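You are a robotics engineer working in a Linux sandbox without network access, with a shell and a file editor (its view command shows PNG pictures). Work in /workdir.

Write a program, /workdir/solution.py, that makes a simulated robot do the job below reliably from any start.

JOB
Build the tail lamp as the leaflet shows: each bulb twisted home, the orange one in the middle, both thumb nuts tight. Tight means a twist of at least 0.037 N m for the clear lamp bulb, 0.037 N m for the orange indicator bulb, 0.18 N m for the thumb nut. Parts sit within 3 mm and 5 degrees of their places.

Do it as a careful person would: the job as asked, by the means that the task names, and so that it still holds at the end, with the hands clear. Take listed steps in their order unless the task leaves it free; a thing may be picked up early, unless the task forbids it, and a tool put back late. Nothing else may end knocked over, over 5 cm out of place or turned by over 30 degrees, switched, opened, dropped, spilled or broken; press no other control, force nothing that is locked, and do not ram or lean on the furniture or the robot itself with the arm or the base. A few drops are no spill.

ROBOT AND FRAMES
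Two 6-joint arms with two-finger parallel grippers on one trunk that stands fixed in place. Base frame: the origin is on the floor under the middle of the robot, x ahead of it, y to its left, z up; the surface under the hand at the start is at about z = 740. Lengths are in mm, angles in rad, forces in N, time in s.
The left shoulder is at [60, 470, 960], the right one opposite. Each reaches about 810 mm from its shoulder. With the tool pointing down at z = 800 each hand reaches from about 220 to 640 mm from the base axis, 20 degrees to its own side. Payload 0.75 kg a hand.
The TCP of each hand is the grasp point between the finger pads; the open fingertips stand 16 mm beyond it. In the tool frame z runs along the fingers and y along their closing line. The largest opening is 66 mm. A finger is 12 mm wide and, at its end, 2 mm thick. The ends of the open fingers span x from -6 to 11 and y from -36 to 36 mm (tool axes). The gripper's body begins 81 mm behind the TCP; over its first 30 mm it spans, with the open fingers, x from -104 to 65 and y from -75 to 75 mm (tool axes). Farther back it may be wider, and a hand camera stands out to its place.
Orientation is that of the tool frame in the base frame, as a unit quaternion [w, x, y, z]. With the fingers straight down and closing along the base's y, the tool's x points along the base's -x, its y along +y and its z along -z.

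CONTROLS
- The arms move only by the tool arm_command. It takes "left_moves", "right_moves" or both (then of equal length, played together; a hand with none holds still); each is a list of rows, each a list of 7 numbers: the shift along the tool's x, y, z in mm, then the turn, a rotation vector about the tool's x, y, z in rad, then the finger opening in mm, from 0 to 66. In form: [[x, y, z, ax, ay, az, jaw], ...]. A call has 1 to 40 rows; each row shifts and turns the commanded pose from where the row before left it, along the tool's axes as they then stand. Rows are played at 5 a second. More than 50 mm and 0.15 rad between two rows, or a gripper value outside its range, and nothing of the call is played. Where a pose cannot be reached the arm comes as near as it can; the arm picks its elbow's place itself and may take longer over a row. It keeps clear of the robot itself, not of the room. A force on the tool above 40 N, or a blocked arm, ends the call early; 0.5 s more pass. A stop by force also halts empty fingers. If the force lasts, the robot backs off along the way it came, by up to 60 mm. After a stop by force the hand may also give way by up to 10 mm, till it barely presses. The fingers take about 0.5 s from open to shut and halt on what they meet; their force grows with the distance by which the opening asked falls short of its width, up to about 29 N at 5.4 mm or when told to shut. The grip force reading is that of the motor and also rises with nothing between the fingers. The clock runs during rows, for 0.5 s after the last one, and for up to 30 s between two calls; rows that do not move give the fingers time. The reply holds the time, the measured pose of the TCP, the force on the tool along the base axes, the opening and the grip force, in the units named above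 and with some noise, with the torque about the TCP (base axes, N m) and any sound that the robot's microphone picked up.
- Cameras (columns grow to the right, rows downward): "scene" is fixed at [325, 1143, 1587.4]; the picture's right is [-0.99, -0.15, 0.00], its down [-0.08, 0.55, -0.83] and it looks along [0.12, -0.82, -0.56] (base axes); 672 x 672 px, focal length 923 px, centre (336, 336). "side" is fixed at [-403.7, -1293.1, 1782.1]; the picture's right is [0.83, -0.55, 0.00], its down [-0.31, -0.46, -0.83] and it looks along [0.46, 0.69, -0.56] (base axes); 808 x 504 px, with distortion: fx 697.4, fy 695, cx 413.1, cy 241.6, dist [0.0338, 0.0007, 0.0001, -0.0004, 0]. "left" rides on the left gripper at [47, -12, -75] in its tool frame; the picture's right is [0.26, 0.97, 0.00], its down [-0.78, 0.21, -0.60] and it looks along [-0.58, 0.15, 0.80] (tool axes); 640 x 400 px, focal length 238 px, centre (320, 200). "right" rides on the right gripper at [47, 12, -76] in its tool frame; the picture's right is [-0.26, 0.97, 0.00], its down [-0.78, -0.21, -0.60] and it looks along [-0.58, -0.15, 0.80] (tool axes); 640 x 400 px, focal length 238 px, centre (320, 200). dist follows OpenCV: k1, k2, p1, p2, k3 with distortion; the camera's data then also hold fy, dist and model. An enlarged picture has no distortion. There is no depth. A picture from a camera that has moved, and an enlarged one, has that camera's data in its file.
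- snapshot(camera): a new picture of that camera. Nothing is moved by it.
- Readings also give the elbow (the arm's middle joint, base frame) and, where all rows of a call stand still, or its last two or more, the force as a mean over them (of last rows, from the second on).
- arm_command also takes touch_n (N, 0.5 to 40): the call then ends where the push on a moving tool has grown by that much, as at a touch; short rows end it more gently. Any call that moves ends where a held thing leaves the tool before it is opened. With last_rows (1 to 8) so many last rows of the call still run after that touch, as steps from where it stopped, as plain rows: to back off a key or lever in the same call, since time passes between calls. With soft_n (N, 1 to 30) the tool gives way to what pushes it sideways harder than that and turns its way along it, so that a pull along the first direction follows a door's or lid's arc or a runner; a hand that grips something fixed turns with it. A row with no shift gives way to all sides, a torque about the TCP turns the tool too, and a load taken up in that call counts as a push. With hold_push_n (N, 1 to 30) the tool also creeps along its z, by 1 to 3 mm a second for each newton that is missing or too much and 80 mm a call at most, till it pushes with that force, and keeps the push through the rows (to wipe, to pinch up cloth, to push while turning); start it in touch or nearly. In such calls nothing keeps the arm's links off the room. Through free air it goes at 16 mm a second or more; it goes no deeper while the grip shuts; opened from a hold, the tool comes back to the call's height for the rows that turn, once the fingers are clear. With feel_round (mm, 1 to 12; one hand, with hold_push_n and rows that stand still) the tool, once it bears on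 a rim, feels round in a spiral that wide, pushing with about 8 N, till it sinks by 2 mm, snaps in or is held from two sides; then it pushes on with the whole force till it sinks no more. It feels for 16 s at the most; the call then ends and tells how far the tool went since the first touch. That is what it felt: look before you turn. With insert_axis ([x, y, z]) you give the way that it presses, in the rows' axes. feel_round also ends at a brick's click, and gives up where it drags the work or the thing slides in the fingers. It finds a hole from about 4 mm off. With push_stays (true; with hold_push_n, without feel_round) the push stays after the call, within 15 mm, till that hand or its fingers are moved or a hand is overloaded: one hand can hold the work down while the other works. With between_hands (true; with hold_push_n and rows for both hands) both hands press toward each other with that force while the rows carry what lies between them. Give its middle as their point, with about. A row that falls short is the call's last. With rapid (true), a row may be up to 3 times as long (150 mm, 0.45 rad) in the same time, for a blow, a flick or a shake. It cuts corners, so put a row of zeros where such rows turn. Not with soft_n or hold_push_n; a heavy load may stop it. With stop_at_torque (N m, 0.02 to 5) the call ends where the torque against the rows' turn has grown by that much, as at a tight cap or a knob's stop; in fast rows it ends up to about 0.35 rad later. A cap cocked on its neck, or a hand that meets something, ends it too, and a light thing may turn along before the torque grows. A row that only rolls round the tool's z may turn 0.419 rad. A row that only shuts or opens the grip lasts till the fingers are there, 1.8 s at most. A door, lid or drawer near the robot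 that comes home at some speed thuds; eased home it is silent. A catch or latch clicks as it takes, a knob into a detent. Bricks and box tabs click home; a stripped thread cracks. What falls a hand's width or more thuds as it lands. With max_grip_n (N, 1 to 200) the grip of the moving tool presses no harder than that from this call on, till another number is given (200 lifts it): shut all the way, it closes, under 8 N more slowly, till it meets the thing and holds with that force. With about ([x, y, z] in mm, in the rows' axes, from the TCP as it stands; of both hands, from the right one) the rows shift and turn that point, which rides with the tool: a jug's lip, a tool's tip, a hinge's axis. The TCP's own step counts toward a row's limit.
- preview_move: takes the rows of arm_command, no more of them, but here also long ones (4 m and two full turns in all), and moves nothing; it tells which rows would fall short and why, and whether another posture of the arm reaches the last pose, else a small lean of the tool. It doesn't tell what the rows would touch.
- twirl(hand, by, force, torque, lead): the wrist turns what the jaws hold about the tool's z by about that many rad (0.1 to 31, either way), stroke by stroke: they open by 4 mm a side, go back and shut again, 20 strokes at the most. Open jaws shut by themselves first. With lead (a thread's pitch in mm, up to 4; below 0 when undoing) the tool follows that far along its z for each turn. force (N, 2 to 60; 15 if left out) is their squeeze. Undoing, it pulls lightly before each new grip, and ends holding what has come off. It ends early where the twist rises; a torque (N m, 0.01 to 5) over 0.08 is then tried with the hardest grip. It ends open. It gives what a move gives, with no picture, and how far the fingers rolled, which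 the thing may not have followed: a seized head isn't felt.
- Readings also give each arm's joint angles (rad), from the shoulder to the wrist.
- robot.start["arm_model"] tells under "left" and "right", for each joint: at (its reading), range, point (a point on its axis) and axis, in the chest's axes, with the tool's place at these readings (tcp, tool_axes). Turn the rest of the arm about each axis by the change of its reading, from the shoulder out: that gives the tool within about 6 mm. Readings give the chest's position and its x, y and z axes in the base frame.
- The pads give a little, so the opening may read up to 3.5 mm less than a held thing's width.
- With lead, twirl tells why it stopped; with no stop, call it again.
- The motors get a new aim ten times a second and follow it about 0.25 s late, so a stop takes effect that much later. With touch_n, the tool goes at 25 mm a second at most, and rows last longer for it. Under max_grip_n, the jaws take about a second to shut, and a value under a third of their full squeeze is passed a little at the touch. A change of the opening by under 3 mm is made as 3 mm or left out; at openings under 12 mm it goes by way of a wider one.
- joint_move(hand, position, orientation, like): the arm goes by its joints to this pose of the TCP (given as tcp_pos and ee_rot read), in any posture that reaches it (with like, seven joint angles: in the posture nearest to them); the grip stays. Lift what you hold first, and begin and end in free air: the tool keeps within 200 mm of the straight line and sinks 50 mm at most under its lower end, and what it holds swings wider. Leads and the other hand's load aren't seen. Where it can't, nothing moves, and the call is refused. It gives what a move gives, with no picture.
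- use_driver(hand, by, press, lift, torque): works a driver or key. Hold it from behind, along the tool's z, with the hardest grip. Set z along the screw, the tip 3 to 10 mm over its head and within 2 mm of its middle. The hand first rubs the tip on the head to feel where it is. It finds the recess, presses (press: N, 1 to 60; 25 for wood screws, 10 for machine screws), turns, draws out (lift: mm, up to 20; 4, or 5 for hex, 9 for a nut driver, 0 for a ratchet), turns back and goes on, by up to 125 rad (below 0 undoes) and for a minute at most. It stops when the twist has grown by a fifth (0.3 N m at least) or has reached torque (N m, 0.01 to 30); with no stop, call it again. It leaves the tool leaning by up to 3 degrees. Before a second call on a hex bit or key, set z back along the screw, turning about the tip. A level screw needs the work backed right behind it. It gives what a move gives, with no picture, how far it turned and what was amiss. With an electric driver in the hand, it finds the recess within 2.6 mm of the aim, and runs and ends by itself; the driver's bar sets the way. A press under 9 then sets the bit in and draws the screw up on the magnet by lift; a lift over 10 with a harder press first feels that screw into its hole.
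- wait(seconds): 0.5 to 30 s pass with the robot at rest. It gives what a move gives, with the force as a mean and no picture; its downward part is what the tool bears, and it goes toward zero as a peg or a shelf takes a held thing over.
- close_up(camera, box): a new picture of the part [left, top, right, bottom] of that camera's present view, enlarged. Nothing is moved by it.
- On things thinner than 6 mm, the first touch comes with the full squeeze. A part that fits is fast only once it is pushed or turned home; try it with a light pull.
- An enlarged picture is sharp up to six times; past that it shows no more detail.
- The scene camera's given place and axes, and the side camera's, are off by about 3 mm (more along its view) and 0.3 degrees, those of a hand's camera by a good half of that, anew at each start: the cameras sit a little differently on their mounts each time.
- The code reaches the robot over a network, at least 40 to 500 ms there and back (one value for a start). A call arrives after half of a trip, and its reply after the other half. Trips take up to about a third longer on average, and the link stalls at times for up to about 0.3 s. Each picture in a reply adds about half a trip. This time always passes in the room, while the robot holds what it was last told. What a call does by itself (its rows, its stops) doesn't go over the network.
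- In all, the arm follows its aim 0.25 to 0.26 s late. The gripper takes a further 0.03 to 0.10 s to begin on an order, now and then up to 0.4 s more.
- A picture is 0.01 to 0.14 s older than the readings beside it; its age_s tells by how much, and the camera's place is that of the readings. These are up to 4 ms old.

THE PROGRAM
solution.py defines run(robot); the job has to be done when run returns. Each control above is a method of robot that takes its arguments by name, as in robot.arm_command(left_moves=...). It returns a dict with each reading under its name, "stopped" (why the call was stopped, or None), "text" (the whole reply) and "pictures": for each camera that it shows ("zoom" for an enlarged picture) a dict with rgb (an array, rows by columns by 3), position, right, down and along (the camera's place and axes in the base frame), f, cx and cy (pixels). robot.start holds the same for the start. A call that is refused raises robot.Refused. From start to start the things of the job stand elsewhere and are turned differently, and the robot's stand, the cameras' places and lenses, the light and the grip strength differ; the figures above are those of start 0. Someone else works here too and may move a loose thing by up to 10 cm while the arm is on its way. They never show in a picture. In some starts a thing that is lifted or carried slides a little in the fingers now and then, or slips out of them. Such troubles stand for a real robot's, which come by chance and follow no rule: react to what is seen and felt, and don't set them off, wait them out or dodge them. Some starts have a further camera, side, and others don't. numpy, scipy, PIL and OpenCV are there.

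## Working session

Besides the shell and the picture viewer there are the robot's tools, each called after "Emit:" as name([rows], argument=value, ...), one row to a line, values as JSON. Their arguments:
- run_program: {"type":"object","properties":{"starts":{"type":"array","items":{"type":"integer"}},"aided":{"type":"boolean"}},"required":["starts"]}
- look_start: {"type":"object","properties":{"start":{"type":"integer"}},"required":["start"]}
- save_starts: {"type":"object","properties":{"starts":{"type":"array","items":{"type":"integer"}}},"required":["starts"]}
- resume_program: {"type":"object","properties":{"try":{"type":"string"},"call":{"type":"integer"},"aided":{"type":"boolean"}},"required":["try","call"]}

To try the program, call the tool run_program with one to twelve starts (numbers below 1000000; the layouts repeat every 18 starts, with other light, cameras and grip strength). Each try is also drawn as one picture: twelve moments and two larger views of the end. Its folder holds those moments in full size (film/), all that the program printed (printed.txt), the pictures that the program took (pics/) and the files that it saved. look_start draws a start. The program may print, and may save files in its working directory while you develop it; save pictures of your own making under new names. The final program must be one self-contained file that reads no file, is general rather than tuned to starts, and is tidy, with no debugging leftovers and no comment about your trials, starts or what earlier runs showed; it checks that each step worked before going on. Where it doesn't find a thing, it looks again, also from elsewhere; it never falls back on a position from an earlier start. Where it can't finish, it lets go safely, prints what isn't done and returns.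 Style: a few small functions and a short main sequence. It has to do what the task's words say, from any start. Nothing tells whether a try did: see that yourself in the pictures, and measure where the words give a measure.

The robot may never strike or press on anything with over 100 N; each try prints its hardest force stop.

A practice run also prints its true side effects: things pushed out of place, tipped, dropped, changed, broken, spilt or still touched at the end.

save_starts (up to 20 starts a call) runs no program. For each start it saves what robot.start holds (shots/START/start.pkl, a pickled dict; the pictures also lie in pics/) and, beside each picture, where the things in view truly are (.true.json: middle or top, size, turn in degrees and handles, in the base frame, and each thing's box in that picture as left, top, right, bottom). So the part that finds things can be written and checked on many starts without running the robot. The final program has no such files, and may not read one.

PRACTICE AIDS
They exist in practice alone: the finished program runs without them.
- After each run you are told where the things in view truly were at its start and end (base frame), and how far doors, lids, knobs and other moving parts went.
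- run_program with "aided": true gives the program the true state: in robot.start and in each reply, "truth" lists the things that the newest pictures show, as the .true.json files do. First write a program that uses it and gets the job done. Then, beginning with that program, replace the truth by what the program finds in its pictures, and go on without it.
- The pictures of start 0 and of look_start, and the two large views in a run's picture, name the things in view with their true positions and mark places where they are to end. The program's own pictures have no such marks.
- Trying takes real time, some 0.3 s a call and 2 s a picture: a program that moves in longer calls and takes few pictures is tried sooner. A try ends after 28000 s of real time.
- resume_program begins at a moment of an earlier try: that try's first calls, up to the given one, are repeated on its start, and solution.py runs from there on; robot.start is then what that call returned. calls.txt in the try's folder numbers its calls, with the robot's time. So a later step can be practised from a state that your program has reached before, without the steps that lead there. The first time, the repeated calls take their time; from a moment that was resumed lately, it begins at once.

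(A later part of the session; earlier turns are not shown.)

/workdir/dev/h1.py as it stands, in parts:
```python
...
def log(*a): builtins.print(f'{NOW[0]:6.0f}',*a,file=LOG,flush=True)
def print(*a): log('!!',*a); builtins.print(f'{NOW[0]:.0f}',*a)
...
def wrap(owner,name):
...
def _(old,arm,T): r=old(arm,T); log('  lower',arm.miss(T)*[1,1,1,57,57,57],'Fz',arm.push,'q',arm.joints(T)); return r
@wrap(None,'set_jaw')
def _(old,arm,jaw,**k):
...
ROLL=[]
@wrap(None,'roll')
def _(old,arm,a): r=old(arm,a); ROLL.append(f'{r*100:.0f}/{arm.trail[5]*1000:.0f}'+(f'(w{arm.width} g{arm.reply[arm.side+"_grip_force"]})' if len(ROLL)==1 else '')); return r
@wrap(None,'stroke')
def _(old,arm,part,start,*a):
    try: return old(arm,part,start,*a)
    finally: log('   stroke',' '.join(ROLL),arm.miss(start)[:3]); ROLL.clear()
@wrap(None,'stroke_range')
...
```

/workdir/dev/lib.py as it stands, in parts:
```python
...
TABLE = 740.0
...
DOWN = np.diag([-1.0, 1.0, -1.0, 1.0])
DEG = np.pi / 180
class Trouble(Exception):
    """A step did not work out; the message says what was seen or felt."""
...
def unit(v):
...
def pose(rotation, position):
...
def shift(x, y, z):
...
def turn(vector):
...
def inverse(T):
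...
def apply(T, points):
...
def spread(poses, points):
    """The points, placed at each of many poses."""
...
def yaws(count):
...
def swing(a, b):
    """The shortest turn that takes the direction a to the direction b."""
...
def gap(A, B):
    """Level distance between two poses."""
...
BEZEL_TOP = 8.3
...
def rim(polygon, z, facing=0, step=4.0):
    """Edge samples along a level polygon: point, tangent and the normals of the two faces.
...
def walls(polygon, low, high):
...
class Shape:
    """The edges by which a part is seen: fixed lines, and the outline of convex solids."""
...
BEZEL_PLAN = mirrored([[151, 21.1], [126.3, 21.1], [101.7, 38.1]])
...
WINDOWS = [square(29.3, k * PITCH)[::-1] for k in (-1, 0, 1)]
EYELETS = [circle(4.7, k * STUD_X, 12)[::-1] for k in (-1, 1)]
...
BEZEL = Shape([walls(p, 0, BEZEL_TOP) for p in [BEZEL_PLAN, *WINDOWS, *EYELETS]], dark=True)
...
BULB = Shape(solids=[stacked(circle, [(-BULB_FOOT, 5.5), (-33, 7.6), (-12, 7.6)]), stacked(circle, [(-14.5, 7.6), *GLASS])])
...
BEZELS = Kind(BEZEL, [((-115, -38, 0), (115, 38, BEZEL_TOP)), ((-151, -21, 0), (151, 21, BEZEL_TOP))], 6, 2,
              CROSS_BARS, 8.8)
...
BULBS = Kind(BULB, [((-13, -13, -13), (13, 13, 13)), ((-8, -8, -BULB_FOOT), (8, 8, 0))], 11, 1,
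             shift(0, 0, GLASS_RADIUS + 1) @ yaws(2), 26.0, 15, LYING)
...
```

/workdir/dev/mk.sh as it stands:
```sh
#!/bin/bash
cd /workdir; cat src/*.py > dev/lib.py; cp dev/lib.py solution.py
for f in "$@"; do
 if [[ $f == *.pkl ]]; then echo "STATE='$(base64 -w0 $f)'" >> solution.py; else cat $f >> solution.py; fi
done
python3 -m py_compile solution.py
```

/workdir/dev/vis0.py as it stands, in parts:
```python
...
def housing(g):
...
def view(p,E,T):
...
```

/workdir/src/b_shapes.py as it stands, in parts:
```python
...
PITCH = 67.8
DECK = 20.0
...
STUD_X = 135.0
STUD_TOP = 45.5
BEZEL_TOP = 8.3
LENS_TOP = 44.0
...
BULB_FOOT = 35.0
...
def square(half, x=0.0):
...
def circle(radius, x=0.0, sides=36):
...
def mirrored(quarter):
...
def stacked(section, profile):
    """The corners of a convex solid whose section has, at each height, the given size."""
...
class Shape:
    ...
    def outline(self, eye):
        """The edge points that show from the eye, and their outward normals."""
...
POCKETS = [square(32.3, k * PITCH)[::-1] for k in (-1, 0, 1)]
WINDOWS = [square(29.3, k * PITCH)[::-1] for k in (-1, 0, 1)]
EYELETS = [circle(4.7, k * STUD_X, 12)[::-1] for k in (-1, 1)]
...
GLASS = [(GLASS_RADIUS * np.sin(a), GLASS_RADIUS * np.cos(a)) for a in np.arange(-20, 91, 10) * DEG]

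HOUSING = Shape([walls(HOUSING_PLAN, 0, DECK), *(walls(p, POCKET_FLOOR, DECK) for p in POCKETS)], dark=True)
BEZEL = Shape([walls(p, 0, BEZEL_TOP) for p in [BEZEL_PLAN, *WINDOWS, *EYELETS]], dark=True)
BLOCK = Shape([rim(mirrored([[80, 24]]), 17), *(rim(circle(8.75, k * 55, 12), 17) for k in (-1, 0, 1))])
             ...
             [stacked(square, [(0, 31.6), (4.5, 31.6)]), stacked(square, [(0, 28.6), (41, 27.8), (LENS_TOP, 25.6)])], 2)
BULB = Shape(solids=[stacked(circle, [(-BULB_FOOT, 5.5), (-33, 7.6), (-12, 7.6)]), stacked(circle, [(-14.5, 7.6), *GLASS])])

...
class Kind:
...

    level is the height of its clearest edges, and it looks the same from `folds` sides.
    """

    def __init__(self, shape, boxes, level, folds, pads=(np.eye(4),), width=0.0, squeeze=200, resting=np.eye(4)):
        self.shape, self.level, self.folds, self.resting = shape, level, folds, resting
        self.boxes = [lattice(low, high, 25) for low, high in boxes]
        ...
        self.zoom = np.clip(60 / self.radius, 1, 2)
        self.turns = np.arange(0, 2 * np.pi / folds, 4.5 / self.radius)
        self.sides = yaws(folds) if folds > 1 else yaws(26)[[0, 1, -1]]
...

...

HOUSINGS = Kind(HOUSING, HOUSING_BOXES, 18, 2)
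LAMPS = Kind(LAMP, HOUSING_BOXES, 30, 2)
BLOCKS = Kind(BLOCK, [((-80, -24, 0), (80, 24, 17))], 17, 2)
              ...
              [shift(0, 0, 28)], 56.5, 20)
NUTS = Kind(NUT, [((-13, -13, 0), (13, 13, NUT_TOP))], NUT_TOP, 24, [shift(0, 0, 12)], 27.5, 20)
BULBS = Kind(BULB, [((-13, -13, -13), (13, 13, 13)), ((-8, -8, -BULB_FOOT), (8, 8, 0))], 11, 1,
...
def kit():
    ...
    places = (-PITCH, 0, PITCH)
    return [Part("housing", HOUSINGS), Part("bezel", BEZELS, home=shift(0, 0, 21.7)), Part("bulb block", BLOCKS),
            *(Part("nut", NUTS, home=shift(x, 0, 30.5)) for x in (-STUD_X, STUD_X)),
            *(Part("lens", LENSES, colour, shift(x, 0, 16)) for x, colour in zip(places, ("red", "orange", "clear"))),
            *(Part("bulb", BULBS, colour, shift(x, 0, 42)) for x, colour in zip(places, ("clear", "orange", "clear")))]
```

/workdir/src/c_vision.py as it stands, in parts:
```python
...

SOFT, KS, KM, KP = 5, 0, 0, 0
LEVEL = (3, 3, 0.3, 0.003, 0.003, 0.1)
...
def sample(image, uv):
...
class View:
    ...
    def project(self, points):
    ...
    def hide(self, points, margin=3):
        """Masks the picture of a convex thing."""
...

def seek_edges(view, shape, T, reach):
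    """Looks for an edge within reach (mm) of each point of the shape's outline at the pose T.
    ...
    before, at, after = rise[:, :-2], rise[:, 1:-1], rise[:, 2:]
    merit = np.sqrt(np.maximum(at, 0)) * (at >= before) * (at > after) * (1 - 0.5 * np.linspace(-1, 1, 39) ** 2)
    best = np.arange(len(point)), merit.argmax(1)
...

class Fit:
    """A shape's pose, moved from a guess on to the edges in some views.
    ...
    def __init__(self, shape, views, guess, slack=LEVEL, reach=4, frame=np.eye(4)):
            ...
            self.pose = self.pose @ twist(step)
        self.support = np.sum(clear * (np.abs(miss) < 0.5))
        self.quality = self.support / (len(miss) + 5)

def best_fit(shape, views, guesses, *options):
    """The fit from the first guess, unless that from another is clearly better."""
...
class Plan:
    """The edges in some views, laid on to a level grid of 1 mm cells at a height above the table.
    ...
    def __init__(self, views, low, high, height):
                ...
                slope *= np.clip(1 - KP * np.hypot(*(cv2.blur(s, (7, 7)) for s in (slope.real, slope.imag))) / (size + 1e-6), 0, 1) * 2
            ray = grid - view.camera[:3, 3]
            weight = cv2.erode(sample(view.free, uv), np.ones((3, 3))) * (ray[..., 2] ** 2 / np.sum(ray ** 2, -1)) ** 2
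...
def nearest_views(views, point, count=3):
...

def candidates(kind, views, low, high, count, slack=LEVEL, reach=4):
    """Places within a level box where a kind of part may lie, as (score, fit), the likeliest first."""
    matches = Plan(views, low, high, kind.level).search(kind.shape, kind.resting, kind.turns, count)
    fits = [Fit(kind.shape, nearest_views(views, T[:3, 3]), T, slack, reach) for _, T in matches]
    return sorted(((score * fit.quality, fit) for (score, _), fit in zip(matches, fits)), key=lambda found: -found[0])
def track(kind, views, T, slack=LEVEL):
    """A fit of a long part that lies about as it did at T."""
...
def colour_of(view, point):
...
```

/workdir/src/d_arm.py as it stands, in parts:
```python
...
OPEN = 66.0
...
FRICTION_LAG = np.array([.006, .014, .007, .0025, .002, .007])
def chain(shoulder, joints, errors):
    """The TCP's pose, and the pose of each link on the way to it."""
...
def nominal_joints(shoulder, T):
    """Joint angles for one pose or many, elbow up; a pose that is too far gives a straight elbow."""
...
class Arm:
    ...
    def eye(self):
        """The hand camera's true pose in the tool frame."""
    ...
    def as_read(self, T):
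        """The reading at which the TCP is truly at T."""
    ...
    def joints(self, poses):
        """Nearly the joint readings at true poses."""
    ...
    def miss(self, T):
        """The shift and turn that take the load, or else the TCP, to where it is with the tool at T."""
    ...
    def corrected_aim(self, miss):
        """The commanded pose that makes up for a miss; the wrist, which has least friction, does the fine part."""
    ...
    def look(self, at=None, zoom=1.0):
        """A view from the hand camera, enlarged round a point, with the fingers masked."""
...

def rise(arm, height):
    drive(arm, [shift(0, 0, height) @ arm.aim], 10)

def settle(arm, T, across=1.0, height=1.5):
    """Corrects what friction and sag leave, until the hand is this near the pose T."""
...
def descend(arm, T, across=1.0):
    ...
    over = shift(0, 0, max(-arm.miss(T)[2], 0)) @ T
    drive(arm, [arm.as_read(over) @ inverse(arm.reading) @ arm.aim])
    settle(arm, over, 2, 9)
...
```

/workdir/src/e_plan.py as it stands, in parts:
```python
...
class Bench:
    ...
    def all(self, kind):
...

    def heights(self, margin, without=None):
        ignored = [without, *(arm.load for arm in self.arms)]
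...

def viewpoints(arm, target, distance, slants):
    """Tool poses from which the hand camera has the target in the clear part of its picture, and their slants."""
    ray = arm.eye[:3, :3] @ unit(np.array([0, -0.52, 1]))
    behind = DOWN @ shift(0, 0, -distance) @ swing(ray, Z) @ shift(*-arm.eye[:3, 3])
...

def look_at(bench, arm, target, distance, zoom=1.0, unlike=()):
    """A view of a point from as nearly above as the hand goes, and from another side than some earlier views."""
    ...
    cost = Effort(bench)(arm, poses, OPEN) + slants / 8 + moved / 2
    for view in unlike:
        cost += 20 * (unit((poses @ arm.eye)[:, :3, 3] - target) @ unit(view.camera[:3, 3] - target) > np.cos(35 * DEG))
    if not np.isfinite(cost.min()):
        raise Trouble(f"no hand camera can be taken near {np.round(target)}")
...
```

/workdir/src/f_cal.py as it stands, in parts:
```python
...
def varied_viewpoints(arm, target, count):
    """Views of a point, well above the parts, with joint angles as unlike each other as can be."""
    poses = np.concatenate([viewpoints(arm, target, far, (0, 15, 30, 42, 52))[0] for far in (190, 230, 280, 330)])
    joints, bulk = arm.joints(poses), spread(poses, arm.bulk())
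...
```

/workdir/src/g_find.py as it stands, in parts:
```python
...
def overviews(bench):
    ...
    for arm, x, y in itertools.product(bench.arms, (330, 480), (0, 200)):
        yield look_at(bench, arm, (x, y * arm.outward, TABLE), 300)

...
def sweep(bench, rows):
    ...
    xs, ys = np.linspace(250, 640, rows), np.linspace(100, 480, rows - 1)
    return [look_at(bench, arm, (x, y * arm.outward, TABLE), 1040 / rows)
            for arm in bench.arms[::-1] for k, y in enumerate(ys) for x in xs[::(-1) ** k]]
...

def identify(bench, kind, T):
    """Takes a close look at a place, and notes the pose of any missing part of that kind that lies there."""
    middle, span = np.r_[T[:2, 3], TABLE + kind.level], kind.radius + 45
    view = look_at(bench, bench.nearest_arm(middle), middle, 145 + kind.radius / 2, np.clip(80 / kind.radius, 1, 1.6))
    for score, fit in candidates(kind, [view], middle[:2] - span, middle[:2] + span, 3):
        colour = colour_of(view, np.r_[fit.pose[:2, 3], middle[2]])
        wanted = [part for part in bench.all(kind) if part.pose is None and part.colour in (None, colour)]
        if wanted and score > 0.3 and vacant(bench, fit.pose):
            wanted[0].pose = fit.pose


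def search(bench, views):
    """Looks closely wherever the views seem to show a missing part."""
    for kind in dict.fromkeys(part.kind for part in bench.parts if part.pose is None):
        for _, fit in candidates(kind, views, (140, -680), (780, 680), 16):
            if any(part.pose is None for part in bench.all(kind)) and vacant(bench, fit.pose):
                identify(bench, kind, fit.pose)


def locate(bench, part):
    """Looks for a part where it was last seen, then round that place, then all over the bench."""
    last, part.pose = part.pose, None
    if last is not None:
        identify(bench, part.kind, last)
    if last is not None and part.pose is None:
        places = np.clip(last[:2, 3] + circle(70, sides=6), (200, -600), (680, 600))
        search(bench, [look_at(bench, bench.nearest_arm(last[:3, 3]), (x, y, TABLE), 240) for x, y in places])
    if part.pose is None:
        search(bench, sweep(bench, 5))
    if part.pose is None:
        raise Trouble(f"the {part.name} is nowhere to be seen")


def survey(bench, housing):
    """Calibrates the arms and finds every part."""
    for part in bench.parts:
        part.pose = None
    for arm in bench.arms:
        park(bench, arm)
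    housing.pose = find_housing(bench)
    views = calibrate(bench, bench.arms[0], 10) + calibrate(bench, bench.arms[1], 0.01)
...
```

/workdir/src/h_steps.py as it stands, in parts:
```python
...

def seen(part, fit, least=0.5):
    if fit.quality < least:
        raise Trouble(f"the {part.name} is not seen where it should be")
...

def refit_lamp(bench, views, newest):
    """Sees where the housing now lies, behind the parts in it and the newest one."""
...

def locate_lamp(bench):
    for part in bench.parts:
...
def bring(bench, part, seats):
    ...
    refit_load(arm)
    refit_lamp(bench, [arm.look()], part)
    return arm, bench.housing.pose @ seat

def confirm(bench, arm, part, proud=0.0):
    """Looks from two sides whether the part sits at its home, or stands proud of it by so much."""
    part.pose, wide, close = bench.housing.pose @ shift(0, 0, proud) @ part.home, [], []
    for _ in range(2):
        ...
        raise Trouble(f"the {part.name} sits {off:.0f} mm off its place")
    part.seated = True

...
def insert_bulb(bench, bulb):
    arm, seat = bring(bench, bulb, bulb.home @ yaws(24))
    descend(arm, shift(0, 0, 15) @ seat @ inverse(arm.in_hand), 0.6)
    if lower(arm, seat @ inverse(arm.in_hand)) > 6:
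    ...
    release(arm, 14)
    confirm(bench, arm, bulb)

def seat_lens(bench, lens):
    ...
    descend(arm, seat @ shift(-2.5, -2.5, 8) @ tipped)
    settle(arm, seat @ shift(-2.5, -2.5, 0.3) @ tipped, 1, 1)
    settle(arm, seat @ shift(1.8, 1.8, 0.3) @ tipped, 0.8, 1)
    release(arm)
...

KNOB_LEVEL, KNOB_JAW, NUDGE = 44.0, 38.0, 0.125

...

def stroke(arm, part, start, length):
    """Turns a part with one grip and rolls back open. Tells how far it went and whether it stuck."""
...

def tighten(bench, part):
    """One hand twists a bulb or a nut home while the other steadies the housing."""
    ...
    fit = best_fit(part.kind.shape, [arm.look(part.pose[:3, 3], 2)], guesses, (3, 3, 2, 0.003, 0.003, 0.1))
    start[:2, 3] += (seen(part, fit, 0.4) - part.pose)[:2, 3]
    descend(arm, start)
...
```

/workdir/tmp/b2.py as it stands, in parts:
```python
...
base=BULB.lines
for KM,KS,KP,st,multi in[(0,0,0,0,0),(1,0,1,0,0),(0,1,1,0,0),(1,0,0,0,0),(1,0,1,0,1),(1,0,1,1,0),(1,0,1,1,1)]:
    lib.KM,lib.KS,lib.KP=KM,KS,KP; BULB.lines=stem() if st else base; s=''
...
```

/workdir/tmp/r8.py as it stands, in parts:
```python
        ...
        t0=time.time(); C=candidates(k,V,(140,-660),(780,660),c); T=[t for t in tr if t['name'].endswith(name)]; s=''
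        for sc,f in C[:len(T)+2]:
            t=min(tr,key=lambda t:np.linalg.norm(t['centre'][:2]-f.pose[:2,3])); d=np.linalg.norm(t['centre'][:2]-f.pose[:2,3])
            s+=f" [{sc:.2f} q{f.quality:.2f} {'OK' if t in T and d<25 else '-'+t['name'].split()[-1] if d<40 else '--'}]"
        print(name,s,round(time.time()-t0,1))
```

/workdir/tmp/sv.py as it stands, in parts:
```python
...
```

View /workdir/tmp/a.png

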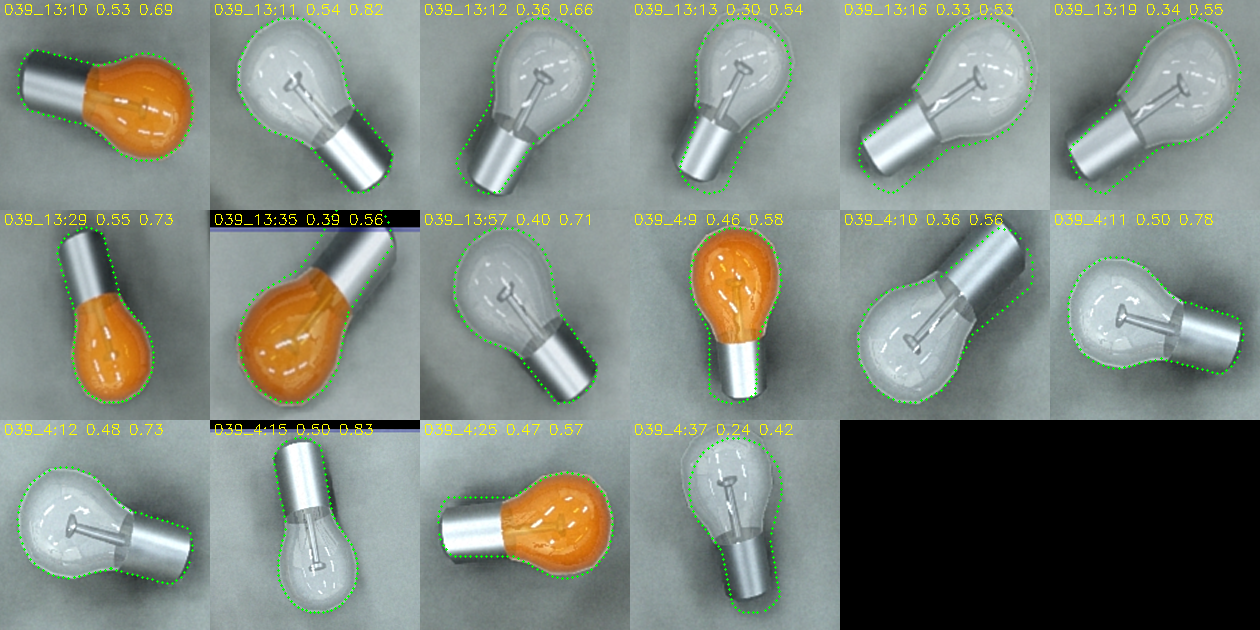

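```bash
cd /workdir; sed -i 's/merit = np.sqrt(np.maximum(at, 0))/merit = np.clip(at, 0, CAP) ** 0.5/; s/^SOFT, KS, KM, KP = 5, 0, 0, 0/SOFT, KS, KM, KP, CAP = 5, 0, 1, 1, 1e9/' src/c_vision.py; dev/mk.sh; cd tmp; python3 - <<'E'
s=open('b2.py').read(); s=s[:s.index('for KM,KS')]+'''
for CAP,reach,st,fine in itertools.product((1e9,8,4),(4,2),(0,1),(1,)):
    lib.CAP=CAP; BULB.lines=stem() if st else base; s=''; BULBS.turns=np.arange(0,360,4)*DEG
    for set_ in(S,S2):
        R=[]
        for v,T in set_:
            c=T[:2,3]+[3,-5]; r=candidates(BULBS,[v],c-83,c+83,3,LEVEL,reach)
            d=dv(T,r[0][1].pose); wrong=[sc for sc,f in r if gap(f.pose,T)>8 or abs(dv(T,f.pose)[3])>30]
            R.append((np.linalg.norm(d[:3]),np.linalg.norm(d[3:5]),r[0][0],max(wrong+[0])))
        R=np.array(R); ok=(R[:,0]<3)&(R[:,1]<8); s+=f' | bad {np.sum(~ok)} flip {np.sum(R[:,1]>40)} err {R[ok,0].mean():.2f} {R[ok,1].mean():.1f} score {R[ok,2].min():.2f} {R[ok,2].mean():.2f} ratio {np.median(R[:,3]/R[:,2]):.2f}'
    print((CAP,reach,st),s)
'''
open('b4.py','w').write(s)
E
python3 b4.py; cat > b5.py <<'E'
from fv import *
from sv import survey_data,NS
polys=[BEZEL_PLAN,*WINDOWS,*EYELETS]
VAR=dict(old=BEZEL,nopol=Shape([walls(p,0,BEZEL_TOP) for p in polys]),top=Shape([rim(p,BEZEL_TOP) for p in polys]),both=Shape([rim(p,BEZEL_TOP) for p in polys]+[rim(p,0,-1) for p in polys]))
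DS=[ld(f) for f in files('039_*/f*_BEZEL')]; DS=[(d.views,d.pose,d.opts) for d in DS[:7]+DS[-1:]]
for n in NS:
    H,V,tr=survey_data(n); c=np.array([t for t in tr if 'bezel' in t['name']][0]['centre']); W=nearest_views(V,c,8); T=candidates(BEZELS,W,c[:2]-180,c[:2]+180,1)[0][1].pose; DS.append((W[:1],Fit(BEZEL,W,T).pose,((),{})))
for k,S in VAR.items():
    F=[Fit(S,V,T@shift(1,1,0),*o[0],**o[1]) for V,T,o in DS]; print(k.ljust(6),' '.join(f'{f.quality:.2f}/{np.linalg.norm(dv(d[1],f.pose)[:3]):.1f}' for f,d in zip(F,DS)),'false',max(Fit(S,V,T@shift(20,15,0),*o[0],**o[1]).quality for V,T,o in DS).round(2))
E
python3 b5.py
```

```text
25 16
(1000000000.0, 4, 0)  | bad 15 flip 0 err 0.87 2.0 score 0.19 0.42 ratio 0.56 | bad 2 flip 0 err 0.70 2.4 score 0.26 0.45 ratio 0.34
(1000000000.0, 4, 1)  | bad 11 flip 1 err 0.92 2.5 score 0.22 0.33 ratio 0.56 | bad 3 flip 0 err 0.51 2.6 score 0.22 0.40 ratio 0.34
(1000000000.0, 2, 0)  | bad 14 flip 1 err 0.94 2.7 score 0.20 0.42 ratio 0.60 | bad 3 flip 0 err 1.20 2.6 score 0.19 0.38 ratio 0.49
(1000000000.0, 2, 1)  | bad 12 flip 1 err 0.99 2.8 score 0.22 0.32 ratio 0.52 | bad 0 flip 0 err 0.95 3.5 score 0.18 0.35 ratio 0.34
(8, 4, 0)  | bad 16 flip 0 err 0.92 2.1 score 0.20 0.45 ratio 0.59 | bad 2 flip 0 err 0.83 2.3 score 0.22 0.44 ratio 0.36
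(8, 4, 1)  | bad 11 flip 1 err 0.99 2.7 score 0.21 0.34 ratio 0.52 | bad 3 flip 0 err 0.51 2.9 score 0.22 0.40 ratio 0.33
(8, 2, 0)  | bad 14 flip 1 err 0.98 3.3 score 0.20 0.40 ratio 0.59 | bad 3 flip 0 err 1.21 2.6 score 0.20 0.40 ratio 0.45
(8, 2, 1)  | bad 13 flip 1 err 0.89 2.8 score 0.21 0.33 ratio 0.55 | bad 0 flip 0 err 1.02 3.6 score 0.17 0.34 ratio 0.32
(4, 4, 0)  | bad 13 flip 0 err 0.94 2.1 score 0.21 0.41 ratio 0.58 | bad 2 flip 0 err 0.82 2.4 score 0.32 0.45 ratio 0.35
(4, 4, 1)  | bad 12 flip 1 err 0.89 2.2 score 0.22 0.33 ratio 0.53 | bad 0 flip 0 err 0.96 3.3 score 0.20 0.36 ratio 0.34
(4, 2, 0)  | bad 13 flip 1 err 1.15 3.5 score 0.19 0.40 ratio 0.61 | bad 3 flip 0 err 1.35 3.2 score 0.20 0.39 ratio 0.46
(4, 2, 1)  | bad 13 flip 1 err 0.95 3.2 score 0.22 0.33 ratio 0.56 | bad 0 flip 0 err 1.12 3.8 score 0.18 0.34 ratio 0.32
old    0.76/0.3 0.65/0.3 0.60/0.1 0.28/0.7 0.59/0.2 0.62/0.1 0.35/0.9 0.74/0.1 0.67/0.2 0.84/0.5 0.75/0.2 0.58/0.7 0.75/0.5 0.84/0.3 0.90/0.2 0.65/0.3 false 0.08
nopol  0.79/0.3 0.72/0.2 0.74/0.6 0.77/0.6 0.65/0.5 0.66/1.3 0.74/0.8 0.81/0.1 0.76/0.1 0.90/0.5 0.81/0.2 0.73/0.6 0.86/0.4 0.90/0.3 0.93/0.2 0.75/0.2 false 0.27
top    0.79/0.2 0.77/0.4 0.78/1.0 0.84/0.4 0.66/0.9 0.87/1.2 0.80/0.5 0.81/0.1 0.79/0.2 0.90/0.4 0.87/0.4 0.76/0.5 0.80/0.2 0.87/0.2 0.95/0.2 0.80/0.2 false 0.38
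both   0.79/0.3 0.72/0.4 0.75/0.9 0.75/0.5 0.64/0.9 0.75/1.2 0.74/0.5 0.82/0.1 0.75/0.1 0.90/0.4 0.83/0.5 0.78/0.5 0.83/0.4 0.91/0.2 0.95/0.3 0.80/0.2 false 0.29
```

```bash
cd /workdir && python3 - <<'E'
s=open('src/c_vision.py').read()
a=s.index('def seek_edges'); b=s.index('class Fit')
s=s[:a]+'''def sharp_rise(view, dark, uv, across, soft):
    """How steeply the picture changes at some places, beyond what shading that is `soft` pixels wide explains."""
    def slope(width):
        half = (across * width / 2)[:, None]
        step = (sample(view.image, uv + half) - sample(view.image, uv - half)) / view.grain
        return (step.mean(2) if dark else np.sqrt(np.mean(step ** 2, 2))) / width
    return slope(1) - np.maximum(slope(soft[:, None]), 0)


def seek_edges(view, shape, T, reach):
    """Looks for an edge within reach (mm) of each point of the shape's outline at the pose T.

    Gives the edges' offsets in pixels, the change of these with a twist of T, the range
    that was searched in pixels, and how clear each edge is, from 0 to 1.
    """
    to_camera = inverse(view.camera) @ T
    point, normal = shape.outline(inverse(to_camera)[:3, 3])
    local = apply(to_camera, point)
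    depth = np.maximum(local[:, 2], 1.0)
    across = unit((normal @ to_camera[:3, :3].T)[:, :2])
    span = np.maximum(reach * view.f / depth, 1.5)
    offsets = np.linspace(-1, 1, 41) * span[:, None]
    uv = view.project(apply(T, point))[:, None] + offsets[..., None] * across[:, None]
    seen = (sample(view.free, uv).min(1) > 0.9) & (depth > 20)
    rise = sharp_rise(view, shape.dark, uv, across, np.maximum(5 * view.f / depth, 10))
    before, at, after = rise[:, :-2], rise[:, 1:-1], rise[:, 2:]
    merit = np.sqrt(np.maximum(at, 0)) * (at >= before) * (at > after) * (1 - 0.5 * np.linspace(-1, 1, 39) ** 2)
    best = np.arange(len(point)), merit.argmax(1)
    bend = np.minimum((before - 2 * at + after)[best], -1e-6)
    offset = offsets[:, 1:-1][best] + np.clip((before - after)[best] / bend / 2, -1, 1) * span / 20
    clear = np.clip((at[best] - 1.5) / 2.5, 0, 1) * (merit[best] > 0)
    pull = np.c_[across, -np.sum(across * local[:, :2], 1) / depth] * (view.f / depth)[:, None] @ to_camera[:3, :3]
    return offset[seen], np.c_[pull, np.cross(point, pull)][seen], span[seen], clear[seen]


'''+s[b:]
s=s.replace("SOFT, KS, KM, KP, CAP = 5, 0, 1, 1, 1e9\n","")
a=s.index('            if KP:'); b=s.index('            ray = grid - view.camera')
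s=s[:a]+'''            shading = np.hypot(cv2.blur(slope.real, (7, 7)), cv2.blur(slope.imag, (7, 7)))
            slope *= 2 * np.maximum(1 - shading / (np.abs(slope) + 1e-6), 0)
'''+s[b:]
open('src/c_vision.py','w').write(s)
s=open('src/b_shapes.py').read()
s=s.replace("BEZEL = Shape([walls(p, 0, BEZEL_TOP) for p in [BEZEL_PLAN, *WINDOWS, *EYELETS]], dark=True)","BEZEL = Shape([np.r_[rim(p, BEZEL_TOP), rim(p, 0, -1)] for p in [BEZEL_PLAN, *WINDOWS, *EYELETS]])")
s=s.replace("BULB = Shape(solids=[stacked(circle, [(-BULB_FOOT, 5.5), (-33, 7.6), (-12, 7.6)]), stacked(circle, [(-14.5, 7.6), *GLASS])])",
"BULB = Shape([STEM, rim(circle(7.5, sides=16), -16)],\n             [stacked(circle, [(-BULB_FOOT, 5.5), (-33, 7.6), (-12, 7.6)]), stacked(circle, [(-14.5, 7.6), *GLASS])])")
s=s.replace("\nHOUSING = Shape","STEM = np.array([apply(T, [[1, 0, z], Z, X + Y / 5, X - Y / 5]) for T in yaws(16) for z in np.arange(-14, -2, 1.5)])\n\nHOUSING = Shape")
s=s.replace("4.5 / self.radius","min(4.5 / self.radius, 0.08)")
open('src/b_shapes.py','w').write(s)
E
dev/mk.sh; cd tmp; cat > reg.py <<'E'
from fv import *
import collections
R=collections.defaultdict(list)
for f in files(sys.argv[1]):
    d=ld(f); g=Fit(d.S,d.views,d.guess,*d.opts[0],**d.opts[1]); R[os.path.basename(f)[5:-3]+str(len(d.views))].append((d.q,g.quality,np.linalg.norm(dv(d.pose,g.pose)[:3])))
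for k,v in sorted(R.items()): v=np.array(v); print(k.ljust(22),len(v),'old %.2f %.2f new %.2f %.2f moved %.1f %.1f'%(v[:,0].min(),v[:,0].mean(),v[:,1].min(),v[:,1].mean(),np.median(v[:,2]),v[:,2].max()))
E
python3 reg.py '039_*/f*'; cat > b6.py <<'E'
from sv import *
D=[]
for n in NS:
    H,V,tr=survey_data(n); t=[t for t in tr if 'bezel' in t['name']][0]; c=np.array(t['centre']); W=nearest_views(V,c,8); D.append((W,candidates(BEZELS,W,c[:2]-180,c[:2]+180,1)[0][1].pose))
print(t['size'])
def ev(th=8.3,w=29.3,o=0,e=4.7):
    P=[mirrored(np.array([[151, 21.1], [126.3, 21.1], [101.7, 38.1]])+[[o,o],[0,o],[0,o]]),*[square(w, k * PITCH)[::-1] for k in (-1, 0, 1)],*[circle(e, k * STUD_X, 12)[::-1] for k in (-1, 1)]]
    S=Shape([np.r_[rim(p,th),rim(p,0,-1)] for p in P]); return np.mean([Fit(S,W,T,(3,3,.02,.001,.001,.1),2).quality for W,T in D]).round(3)
for k,vs in dict(th=(7,7.5,8,8.5,9),w=(29,29.3,29.6,29.9),o=(-.6,-.3,0,.3)).items(): print(k,[(v,float(ev(**{k:v}))) for v in vs])
E
python3 b6.py
```

```text
cand_BEZEL1            14 old 0.61 0.67 new 0.63 0.71 moved 0.6 1.0
cand_BLOCK1            2 old 0.92 0.93 new 0.90 0.91 moved 0.0 0.0
cand_BULB1             16 old 0.58 0.71 new 0.24 0.60 moved 0.2 3.3
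cand_HOUSING1          19 old 0.75 0.88 new 0.75 0.87 moved 0.1 1.3
cand_LENS1             16 old 0.12 0.73 new 0.06 0.67 moved 0.1 0.9
cand_NUT1              4 old 0.93 0.94 new 0.94 0.94 moved 0.0 0.0
confirm_BULB2          15 old 0.67 0.78 new 0.60 0.75 moved 0.1 0.2
confirm_LENS2          6 old 0.64 0.74 new 0.52 0.68 moved 0.1 0.2
pick_BEZEL1            6 old 0.57 0.59 new 0.74 0.75 moved 1.2 1.3
pick_BULB1             10 old 0.38 0.70 new 0.21 0.64 moved 0.2 1.0
pick_LENS1             6 old 0.75 0.80 new 0.71 0.77 moved 0.1 0.1
refit_lamp_HOUSING1    13 old 0.52 0.81 new 0.51 0.78 moved 0.0 0.2
refit_lamp_HOUSING2    21 old 0.91 0.95 new 0.88 0.94 moved 0.1 0.3
refit_load_BEZEL1      6 old 0.29 0.36 new 0.77 0.79 moved 0.1 0.2
refit_load_BULB1       15 old 0.74 0.84 new 0.59 0.80 moved 0.6 1.2
refit_load_LENS1       12 old 0.75 0.84 new 0.72 0.83 moved 0.0 0.1
tighten_BULB1          10 old 0.54 0.65 new 0.53 0.57 moved 0.4 3.2
[302.0, 76.0, 9.0]
th [(7, 0.861), (7.5, 0.891), (8, 0.897), (8.5, 0.885), (9, 0.854)]
w [(29, 0.88), (29.3, 0.893), (29.6, 0.887), (29.9, 0.859)]
o [(-0.6, 0.882), (-0.3, 0.89), (0, 0.893), (0.3, 0.885)]
```

```bash
cd /workdir/tmp && sed -i "s/ q{f.quality:.2f}//; s/len(T)+2/len(T)+2*(len(T)>2)+1/" r8.py && python3 r8.py | tr -d '[]' | tr '\n' ' ' | sed 's/-- \([0-9][0-9] \)/\n\1/g'
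```

```text
36 bezel  0.58 OK 0.25 -- 8.6 block  0.75 OK 0.29 -- 7.5 lens  0.29 OK 0.26 OK 0.20 OK 0.04 -housing 0.03 -- 0.03 -- 6.9 nut  0.79 OK 0.72 OK 0.14 -bulb 6.5 bulb  0.21 OK 0.14 OK 0.13 OK 0.12 OK 0.12 -nut 0.10 -nut 8.5 
37 bezel  0.51 OK 0.23 -- 8.7 block  0.86 OK 0.31 OK 7.6 lens  0.35 OK 0.24 OK 0.15 OK 0.03 -- 0.03 -- 0.03 -- 6.9 nut  0.85 OK 0.74 OK 0.23 -bulb 6.4 bulb  0.35 OK 0.26 OK 0.19 OK 0.14 -- 0.12 -nut 0.12 -nut 8.3 
39 bezel  0.51 OK 0.18 -- 8.9 block  0.86 OK 0.33 OK 7.5 lens  0.45 OK 0.30 OK 0.10 OK 0.04 -bezel 0.04 -housing 0.03 -bezel 6.7 nut  0.84 OK 0.79 OK 0.33 -bulb 6.2 bulb  0.41 OK 0.24 OK 0.23 OK 0.15 OK 0.13 -nut 0.11 OK 8.0 
41 bezel  0.54 OK 0.23 -- 8.8 block  0.86 OK 0.31 OK 7.4 lens  0.35 OK 0.30 OK 0.14 OK 0.04 OK 0.04 -housing 0.02 -- 6.7 nut  0.83 OK 0.69 OK 0.21 -bulb 6.2 bulb  0.29 OK 0.21 OK 0.17 OK 0.14 -nut 0.12 -nut 0.12 OK 8.0 
43 bezel  0.58 OK 0.27 -- 8.6 block  0.82 OK 0.27 -- 7.3 lens  0.32 OK 0.23 OK 0.21 OK 0.05 -housing 0.05 -- 0.02 -- 6.8 nut  0.75 OK 0.69 OK 0.21 -bulb 6.4 bulb  0.31 OK 0.25 OK 0.19 OK 0.11 OK 0.11 -nut 0.09 -lens 8.5 
47 bezel  0.52 OK 0.28 -- 8.8 block  0.81 OK 0.32 OK 7.3 lens  0.22 OK 0.17 OK 0.08 OK 0.04 -- 0.04 -- 0.03 -- 6.7 nut  0.76 OK 0.69 OK 0.25 -bulb 6.3 bulb  0.35 OK 0.19 OK 0.17 OK 0.15 -nut 0.08 -- 0.08 -- 8.1 
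50 bezel  0.58 OK 0.23 -- 8.5 block  0.83 OK 0.29 OK 7.2 lens  0.36 OK 0.22 OK 0.06 OK 0.05 -- 0.04 -- 0.03 -- 6.7 nut  0.74 OK 0.67 OK 0.24 -bulb 6.3 bulb  0.34 OK 0.15 OK 0.13 -nut 0.10 -bulb 0.10 -lens 0.09 -- 8.4 
52 bezel  0.57 OK 0.22 -- 8.6 block  0.84 OK 0.30 OK 7.5 lens  0.40 OK 0.30 OK 0.23 OK 0.04 -- 0.04 -- 0.03 -bezel 6.7 nut  0.74 OK 0.72 OK 0.26 -bulb 6.5 bulb  0.34 OK 0.20 OK 0.19 OK 0.15 OK 0.11 -nut 0.10 -- 8.1 
```

```bash
cd /workdir && python3 - <<'E'
def sub(f,*pairs):
    s=open(f).read()
    for a,b in zip(pairs[::2],pairs[1::2]):
        if isinstance(a,tuple): i=s.index(a[0]); j=s.index(a[1],i) if a[1] else len(s); s=s[:i]+b+s[j:]
        else: assert a in s,a; s=s.replace(a,b)
    open(f,'w').write(s)
import inspect; open('tmp/ed.py','w').write('''def sub(f,*pairs):
    f='/workdir/'+f; s=open(f).read()
    for a,b in zip(pairs[::2],pairs[1::2]):
        if isinstance(a,tuple): i=s.index(a[0]); j=s.index(a[1],i) if a[1] else len(s); s=s[:i]+b+s[j:]
        else: assert a in s,a; s=s.replace(a,b)
    open(f,'w').write(s)
''')
sub('src/b_shapes.py','BEZEL_TOP = 8.3','BEZEL_TOP = 8.0','square(29.3,','square(29.4,','shift(x, 0, 42))','shift(x, 0, 40))','shift(0, 0, 21.7)','shift(0, 0, 22)',
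'''    level is the height of its clearest edges, and it looks the same from `folds` sides.
''','''    Its clearest edges lie at the height `level`, it looks the same from `folds` sides, and a
    match that scores over `sure` is taken to be it.
''',
'level, folds, pads=(np.eye(4),), width=0.0, squeeze=200, resting=np.eye(4)):\n        self.shape, self.level, self.folds, self.resting = shape, level, folds, resting',
'level, folds, sure, pads=(np.eye(4),), width=0.0, squeeze=200, resting=np.eye(4)):\n        self.shape, self.level, self.folds, self.sure, self.resting = shape, level, folds, sure, resting',
'BOXES, 18, 2)','BOXES, 18, 2, 0.35)','BOXES, 30, 2)','BOXES, 30, 2, 0.2)','17, 2)','17, 2, 0.4)','6, 2,\n','6, 2, 0.3,\n','42, 4,\n','42, 4, 0.17,\n','NUT_TOP, 24, [','NUT_TOP, 24, 0.5, [','11, 1,\n','11, 1, 0.17,\n')
sub('src/d_arm.py',('def rise(','def settle('),'''def glide(arm, T):
    """Moves straight to a nearby pose, first taking up the slack that friction leaves in each joint."""
    now, aim, goal = (nominal_joints(arm.shoulder, P) for P in (arm.reading, arm.aim, arm.as_read(T)))
    way = np.clip((goal - now) / 0.01, -1, 1)
    taut = aim + 0.8 * FRICTION_LAG * way - arm.lag * np.abs(way)
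    drive(arm, [chain(arm.shoulder, joints, 0 * arm.errors)[0] for joints in (taut, taut + goal - now)], 10)


def rise(arm, height):
    glide(arm, shift(0, 0, height) @ arm.tcp)


''',('    drive(arm, [arm.as_read(over)',None),'''    glide(arm, over)
    settle(arm, over, 2, 9)
    glide(arm, shift(0, 0, 2) @ T)
    settle(arm, T, across)


def lower(arm, T):
    """Goes down toward the pose T in small steps until something bears the hand. Tells how far above T it is."""
    above, stalls = -arm.miss(T)[2], 0
    while above > 0.5 and stalls < (3 if arm.push > 8 else 5):
        drive(arm, [arm.corrected_aim(np.maximum(arm.miss(T), [-9, -9, -3, -1, -1, -1]))])
        now = -arm.miss(T)[2]
        above, stalls = min(now, above), stalls + 1 if now > above - 0.7 else 0
    return above


def shove(arm, T, ways):
    """Edges the hand to the pose T or past it; along each of the ways it ends as far on as it has been."""
    for _ in range(10):
        drive(arm, [arm.corrected_aim(np.clip(arm.miss(T), -3, 3))])
        short = ways @ arm.miss(T)[:3]
        if short.max() < 0.4:
            break
        T = shift(*np.maximum(-short, 0) @ ways) @ T


''')
sub('src/c_vision.py',('def candidates(','    fits = [Fit(kind.shape'),'''def candidates(kind, views, low, high, count, slack=LEVEL, reach=4, floor=0.0):
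    """Places within a level box where a kind of part may lie, as (score, fit), the likeliest first."""
    resting = shift(0, 0, floor) @ kind.resting
    matches = Plan(views, low, high, floor + kind.level).search(kind.shape, resting, kind.turns, count)
''')
sub('src/e_plan.py',('def look_at(','    for view in unlike'),'''def look_at(bench, arm, points, distance, zoom=1.0, unlike=()):
    """A view of some points from as nearly above as the hand goes, and from another side than some earlier views."""
    target = np.mean(points, 0)
    poses, slants = viewpoints(arm, target, distance, (0, 15, 30, 45, 60))
    local = spread(np.linalg.inv(poses @ arm.eye), np.array(points))
    cut_off = np.any(np.abs(local[..., :2] / local[..., 2:] + (0, 0.35)) > (1.3, 0.45), axis=-1).mean(1)
    moved = np.abs(arm.joints(poses) - arm.joints(arm.tcp))[:, 3:].sum(1)
    cost = Effort(bench)(arm, poses, OPEN) + slants / 8 + moved / 2 + 15 * cut_off
''','[0, -0.52, 1]','[0, -0.42, 1]')
sub('src/g_find.py','(x, y * arm.outward, TABLE), 300','[(x, y * arm.outward, TABLE)], 300','(x, y * arm.outward, TABLE), 1040','[(x, y * arm.outward, TABLE)], 1040',
('def identify(','def survey('),'''def identify(bench, kind, T):
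    """Takes a close look at a place, and notes the pose of any missing part of that kind that lies there."""
    points, span = apply(T, kind.points), 1.5 * kind.radius + 35
    points[:, 2] = TABLE + kind.level
    view = look_at(bench, bench.nearest_arm(T[:3, 3]), points, 145 + kind.radius / 2, np.clip(80 / kind.radius, 1, 1.6))
    for score, fit in candidates(kind, [view], T[:2, 3] - span, T[:2, 3] + span, 3):
        colour = colour_of(view, np.r_[fit.pose[:2, 3], TABLE + kind.level])
        wanted = [part for part in bench.all(kind) if part.pose is None and part.colour in (None, colour)]
        if wanted and score > kind.sure and vacant(bench, fit.pose):
            wanted[0].pose = fit.pose


def two_views(bench, arm, kind, T):
    """Whole and enlarged views of a part from two sides."""
    points, whole, close = apply(T, kind.points), [], []
    for _ in range(2):
        whole.append(look_at(bench, arm, points, 170 + kind.radius / 3, unlike=whole))
        close.append(arm.look(points.mean(0), kind.zoom ** 1.5))
    return whole, close


def identify_on_lamp(bench, part, T):
    """Notes the pose of a part that lies on the lamp, level or not, near the pose T."""
    kind, slack = part.kind, (4, 4, 6, 0.15, 0.15, 0.1)
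    views, span = two_views(bench, bench.nearest_arm(T[:3, 3]), kind, T)[1], kind.radius + 45
    guesses = [fit.pose for floor in (DECK, 30, 60)
               for _, fit in candidates(kind, views, T[:2, 3] - span, T[:2, 3] + span, 2, slack, 6, floor)]
    others = [other.pose for other in bench.all(kind) if other.seated]
    guesses = [guess for guess in [T, *guesses] if all(gap(guess, other) > 20 for other in others)]
    if guesses and (fit := best_fit(kind.shape, views, guesses, slack, 6)).quality > 0.5:
        part.pose = fit.pose


def search(bench, views):
    """Looks closely wherever the views seem to show a missing part."""
    for kind in dict.fromkeys(part.kind for part in bench.missing()):
        for score, fit in candidates(kind, views, (140, -680), (740, 680), 16):
            if score > kind.sure / 7 and any(part.kind is kind for part in bench.missing()) and vacant(bench, fit.pose):
                identify(bench, kind, fit.pose)


def locate(bench, part):
    """Looks for a part where it was last seen, then round that place, then all over the bench."""
    last, part.pose = part.pose, None
    if last is not None:
        if vacant(bench, last):
            identify(bench, part.kind, last)
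        else:
            identify_on_lamp(bench, part, last)
    if last is not None and part.pose is None:
        places = np.clip(last[:2, 3] + circle(70, sides=6), (200, -600), (680, 600))
        search(bench, [look_at(bench, bench.nearest_arm(last[:3, 3]), [(x, y, TABLE)], 240) for x, y in places])
    if part.pose is None:
        search(bench, sweep(bench, 5))
    if part.pose is None:
        raise Trouble(f"the {part.name} is nowhere to be seen")


''','[part for part in bench.all(kind) if part.pose is None and part.colour','[part for part in bench.missing() if part.kind is kind and part.colour')
sub('src/e_plan.py','    def heights(self','''    def missing(self):
        return [part for part in self.parts if part.pose is None and not part.seated]

    def heights(self''')
sub('src/h_steps.py',('def refit_lamp(','def locate_lamp'),'''def bare(bench, views, newest):
    """Masks the parts in the lamp and the newest one, so that the views show only the housing."""
    for view, part in itertools.product(views, bench.parts):
        if (part.seated or part is newest) and not (part.kind is BEZELS and bench.housing.kind is LAMPS):
            for box in part.kind.boxes:
                view.hide(apply(part.pose, box), 1)
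    return views


''','def seen(part, fit, least=0.5):\n    if fit.quality < least:','def seen(part, fit):\n    if fit.quality < 0.38:',
'    refit_lamp(bench, [arm.look()], part)\n','''    fit = Fit(bench.housing.kind.shape, bare(bench, [arm.look()], part), bench.housing.pose, (1, 1, .3, .003, .003, .005), 2)
    if fit.count > 80:
        bench.move_lamp(seen(bench.housing, fit))
''',('    part.pose, wide, close','    part.seated = True'),'''    part.pose = bench.housing.pose @ shift(0, 0, proud) @ part.home
    whole, close = two_views(bench, arm, part.kind, part.pose)
    bench.move_lamp(seen(bench.housing, track(bench.housing.kind, bare(bench, whole, part), bench.housing.pose)))
    home = bench.housing.pose @ shift(0, 0, proud) @ part.home
    part.pose = seen(part, Fit(part.kind.shape, close, home, (4, 4, 4, 0.1, 0.1, 0.05)))
    off = max(gap(part.pose, home), np.abs(apply(part.pose - home, part.kind.boxes[0])[:, 2]).max())
    if off > 2.7:
        raise Trouble(f"the {part.name} sits {off:.0f} mm off its place")
''',
'''bulb.home @ yaws(24))
    descend(arm, shift(0, 0, 15)''','''shift(0, 0, 1.5) @ bulb.home @ yaws(24))
    descend(arm, shift(0, 0, 17)''','confirm(bench, arm, bulb)','confirm(bench, arm, bulb, 1)',
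'''-2.5, 0.3) @ tipped, 1, 1)
    settle(arm, seat @ shift(1.8, 1.8, 0.3) @ tipped, 0.8, 1)''','''-2.5, 1.2) @ tipped, 1, 1)
    shove(arm, seat @ shift(1.6, 1.6, 1.2) @ tipped, seat[:3, :2].T)''',
('def stroke(arm','def tighten'),'''def stroke(arm, part, length, idle):
    """Turns a part with one grip and rolls back open. Tells how far it went and whether it stuck."""
    squeeze, step, firm = (200, 0.25, 0.26) if part.kind is NUTS else (25, 0.125, 0.17)
    grip(arm, part, squeeze)
    turned, stuck = 0, False
    while not stuck and turned + step <= length:
        angle = step if turned > 0.2 else 0.125
        turned, stuck = turned + angle, roll(arm, angle) - idle > firm
    set_jaw(arm, KNOB_JAW)
    roll(arm, -turned)
    return turned, stuck


def screw(arm, part, start, length):
    """Turns a part until it sticks, and sticks again at once under a new grip."""
    idle = np.mean([roll(arm, 0.125) for _ in range(4)])
    roll(arm, -0.5)
    left, was_stuck = 50 if part.kind is NUTS else 3.5, False
    while left > 0:
        settle(arm, start)
        turned, stuck = stroke(arm, part, length, idle)
        if was_stuck and stuck and turned < 0.3:
            return
        left, was_stuck = left - turned, stuck
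    raise Trouble(f"the {part.name} turns without getting tight")


''',"KNOB_LEVEL, KNOB_JAW, NUDGE = 44.0, 38.0, 0.125","KNOB_LEVEL, KNOB_JAW = 44.0, 38.0",'seen(part, fit, 0.4)','seen(part, fit)')
sub('src/c_vision.py','''        self.support = np.sum(clear * (np.abs(miss) < 0.5))
        self.quality = self.support / (len(miss) + 5)''','''        self.count, self.support = len(miss), np.sum(clear * (np.abs(miss) < 0.5))
        self.quality = self.support / (self.count + 5)''')
sub('dev/h1.py',"def _(old,arm,part,start,*a):\n    try: return old(arm,part,start,*a)\n    finally: log('   stroke',' '.join(ROLL),arm.miss(start)[:3]); ROLL.clear()",
"def _(old,arm,*a):\n    start=arm.tcp; ROLL.append('|')\n    try: return old(arm,*a)\n    finally: log('   stroke',' '.join(ROLL),arm.miss(start)[:3]); ROLL.clear()",
"f'{r*100:.0f}/{arm.trail[5]*1000:.0f}'","f'{r*100:.0f}'","if len(ROLL)==1 else","if ROLL[-1:]==['|'] else",
"@wrap(None,'set_jaw')","""@wrap(None,'shove')
def _(old,arm,T,w): n=arm.robot.n; old(arm,T,w); m=arm.miss(T); log(f'  shove {arm.robot.n-n}x',w@m[:3],m[2:]*[1,57,57,57],'Fz',arm.push)
@wrap(None,'glide')
def _(old,arm,T): m=arm.miss(T); old(arm,T); log('    glide',m[:3],'->',arm.miss(T)[:3])
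@wrap(None,'set_jaw')""")
E
dev/mk.sh dev/h1.py
cat > tmp/chk.py <<'E'
# every place on the bench has a viewpoint
from fv import *
class R: pass
r=R(); r.start=pickle.load(open('/workdir/shots/0/start.pkl','rb')); b=Bench(r); e=Effort(b)
for d in (155,208,260):
  print(d)
  for x in (150,200,250,600,650,700,735):
    print(x,[int(min((s for s,c in zip(S,e(a,P,66)) if np.isfinite(c)),default=99)) for y in range(0,700,110) for a in [b.arms[0]] for P,S in [viewpoints(a,(x,y,750),d,(0,15,30,45,60))]])
E
cd tmp; python3 chk.py | tr '\n' ' '
```

```text
155 150 [30, 30, 30, 30, 30, 30, 0] 200 [0, 0, 0, 0, 0, 0, 0] 250 [0, 0, 0, 0, 0, 0, 0] 600 [15, 0, 0, 0, 0, 0, 0] 650 [30, 15, 15, 0, 0, 0, 0] 700 [99, 30, 30, 30, 30, 30, 30] 735 [99, 99, 99, 99, 99, 99, 99] 208 150 [0, 0, 0, 0, 0, 0, 0] 200 [0, 0, 0, 0, 0, 0, 0] 250 [0, 0, 0, 0, 0, 0, 0] 600 [15, 0, 0, 0, 0, 0, 0] 650 [30, 15, 15, 0, 0, 0, 0] 700 [30, 30, 15, 15, 15, 15, 15] 735 [45, 30, 30, 30, 30, 30, 30] 260 150 [0, 0, 0, 0, 0, 0, 0] 200 [0, 0, 0, 0, 0, 0, 0] 250 [0, 0, 0, 0, 0, 0, 0] 600 [15, 15, 0, 0, 0, 0, 0] 650 [30, 15, 15, 0, 0, 0, 0] 700 [30, 15, 15, 15, 15, 15, 15] 735 [30, 30, 15, 15, 15, 15, 15] 
```

```bash
cd /workdir && python3 - <<'E'
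import sys; sys.path.insert(0,'tmp'); from ed import sub
sub('src/e_plan.py',('def viewpoints(','def look_at'),'''def viewpoints(arm, target, distances, slants):
    """Tool poses from which the hand camera has the target in the clear part of its picture."""
    aimed = swing(arm.eye[:3, :3] @ unit(np.array([0, -0.42, 1])), Z) @ shift(*-arm.eye[:3, 3])
    tilts = [side @ turn(Y * slant * DEG) for slant in slants for side in yaws(12 if slant else 1)]
    return np.concatenate([shift(*target) @ tilt @ yaws(12) @ DOWN @ shift(0, 0, -distance) @ aimed
                           for distance in distances for tilt in tilts])


''',('    poses, slants = viewpoints','    if not np.isfinite(cost.min())'),'''    poses = viewpoints(arm, target, (distance, 1.7 * distance), (0, 15, 30, 45, 60))
    rays, local = (poses @ arm.eye)[:, :3, 3] - target, spread(np.linalg.inv(poses @ arm.eye), np.array(points))
    cut_off = np.any(np.abs(local[..., :2] / local[..., 2:] + (0, 0.35)) > (1.3, 0.45), axis=-1).mean(1)
    moved = np.abs(arm.joints(poses) - arm.joints(arm.tcp))[:, 3:].sum(1)
    slant, far = np.arccos(unit(rays)[:, 2].clip(max=1)), np.linalg.norm(rays, axis=1) / distance
    cost = Effort(bench)(arm, poses, OPEN) + 7 * slant + 12 * far + 15 * cut_off + moved / 2
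    for view in unlike:
        cost += 20 * (unit(rays) @ unit(view.camera[:3, 3] - target) > np.cos(35 * DEG))
''')
sub('src/f_cal.py','np.concatenate([viewpoints(arm, target, far, (0, 15, 30, 42, 52))[0] for far in (190, 230, 280, 330)])','viewpoints(arm, target, (190, 230, 280, 330), (0, 15, 30, 42, 52))')
E
dev/mk.sh dev/h1.py
```

```text
(no output)
```

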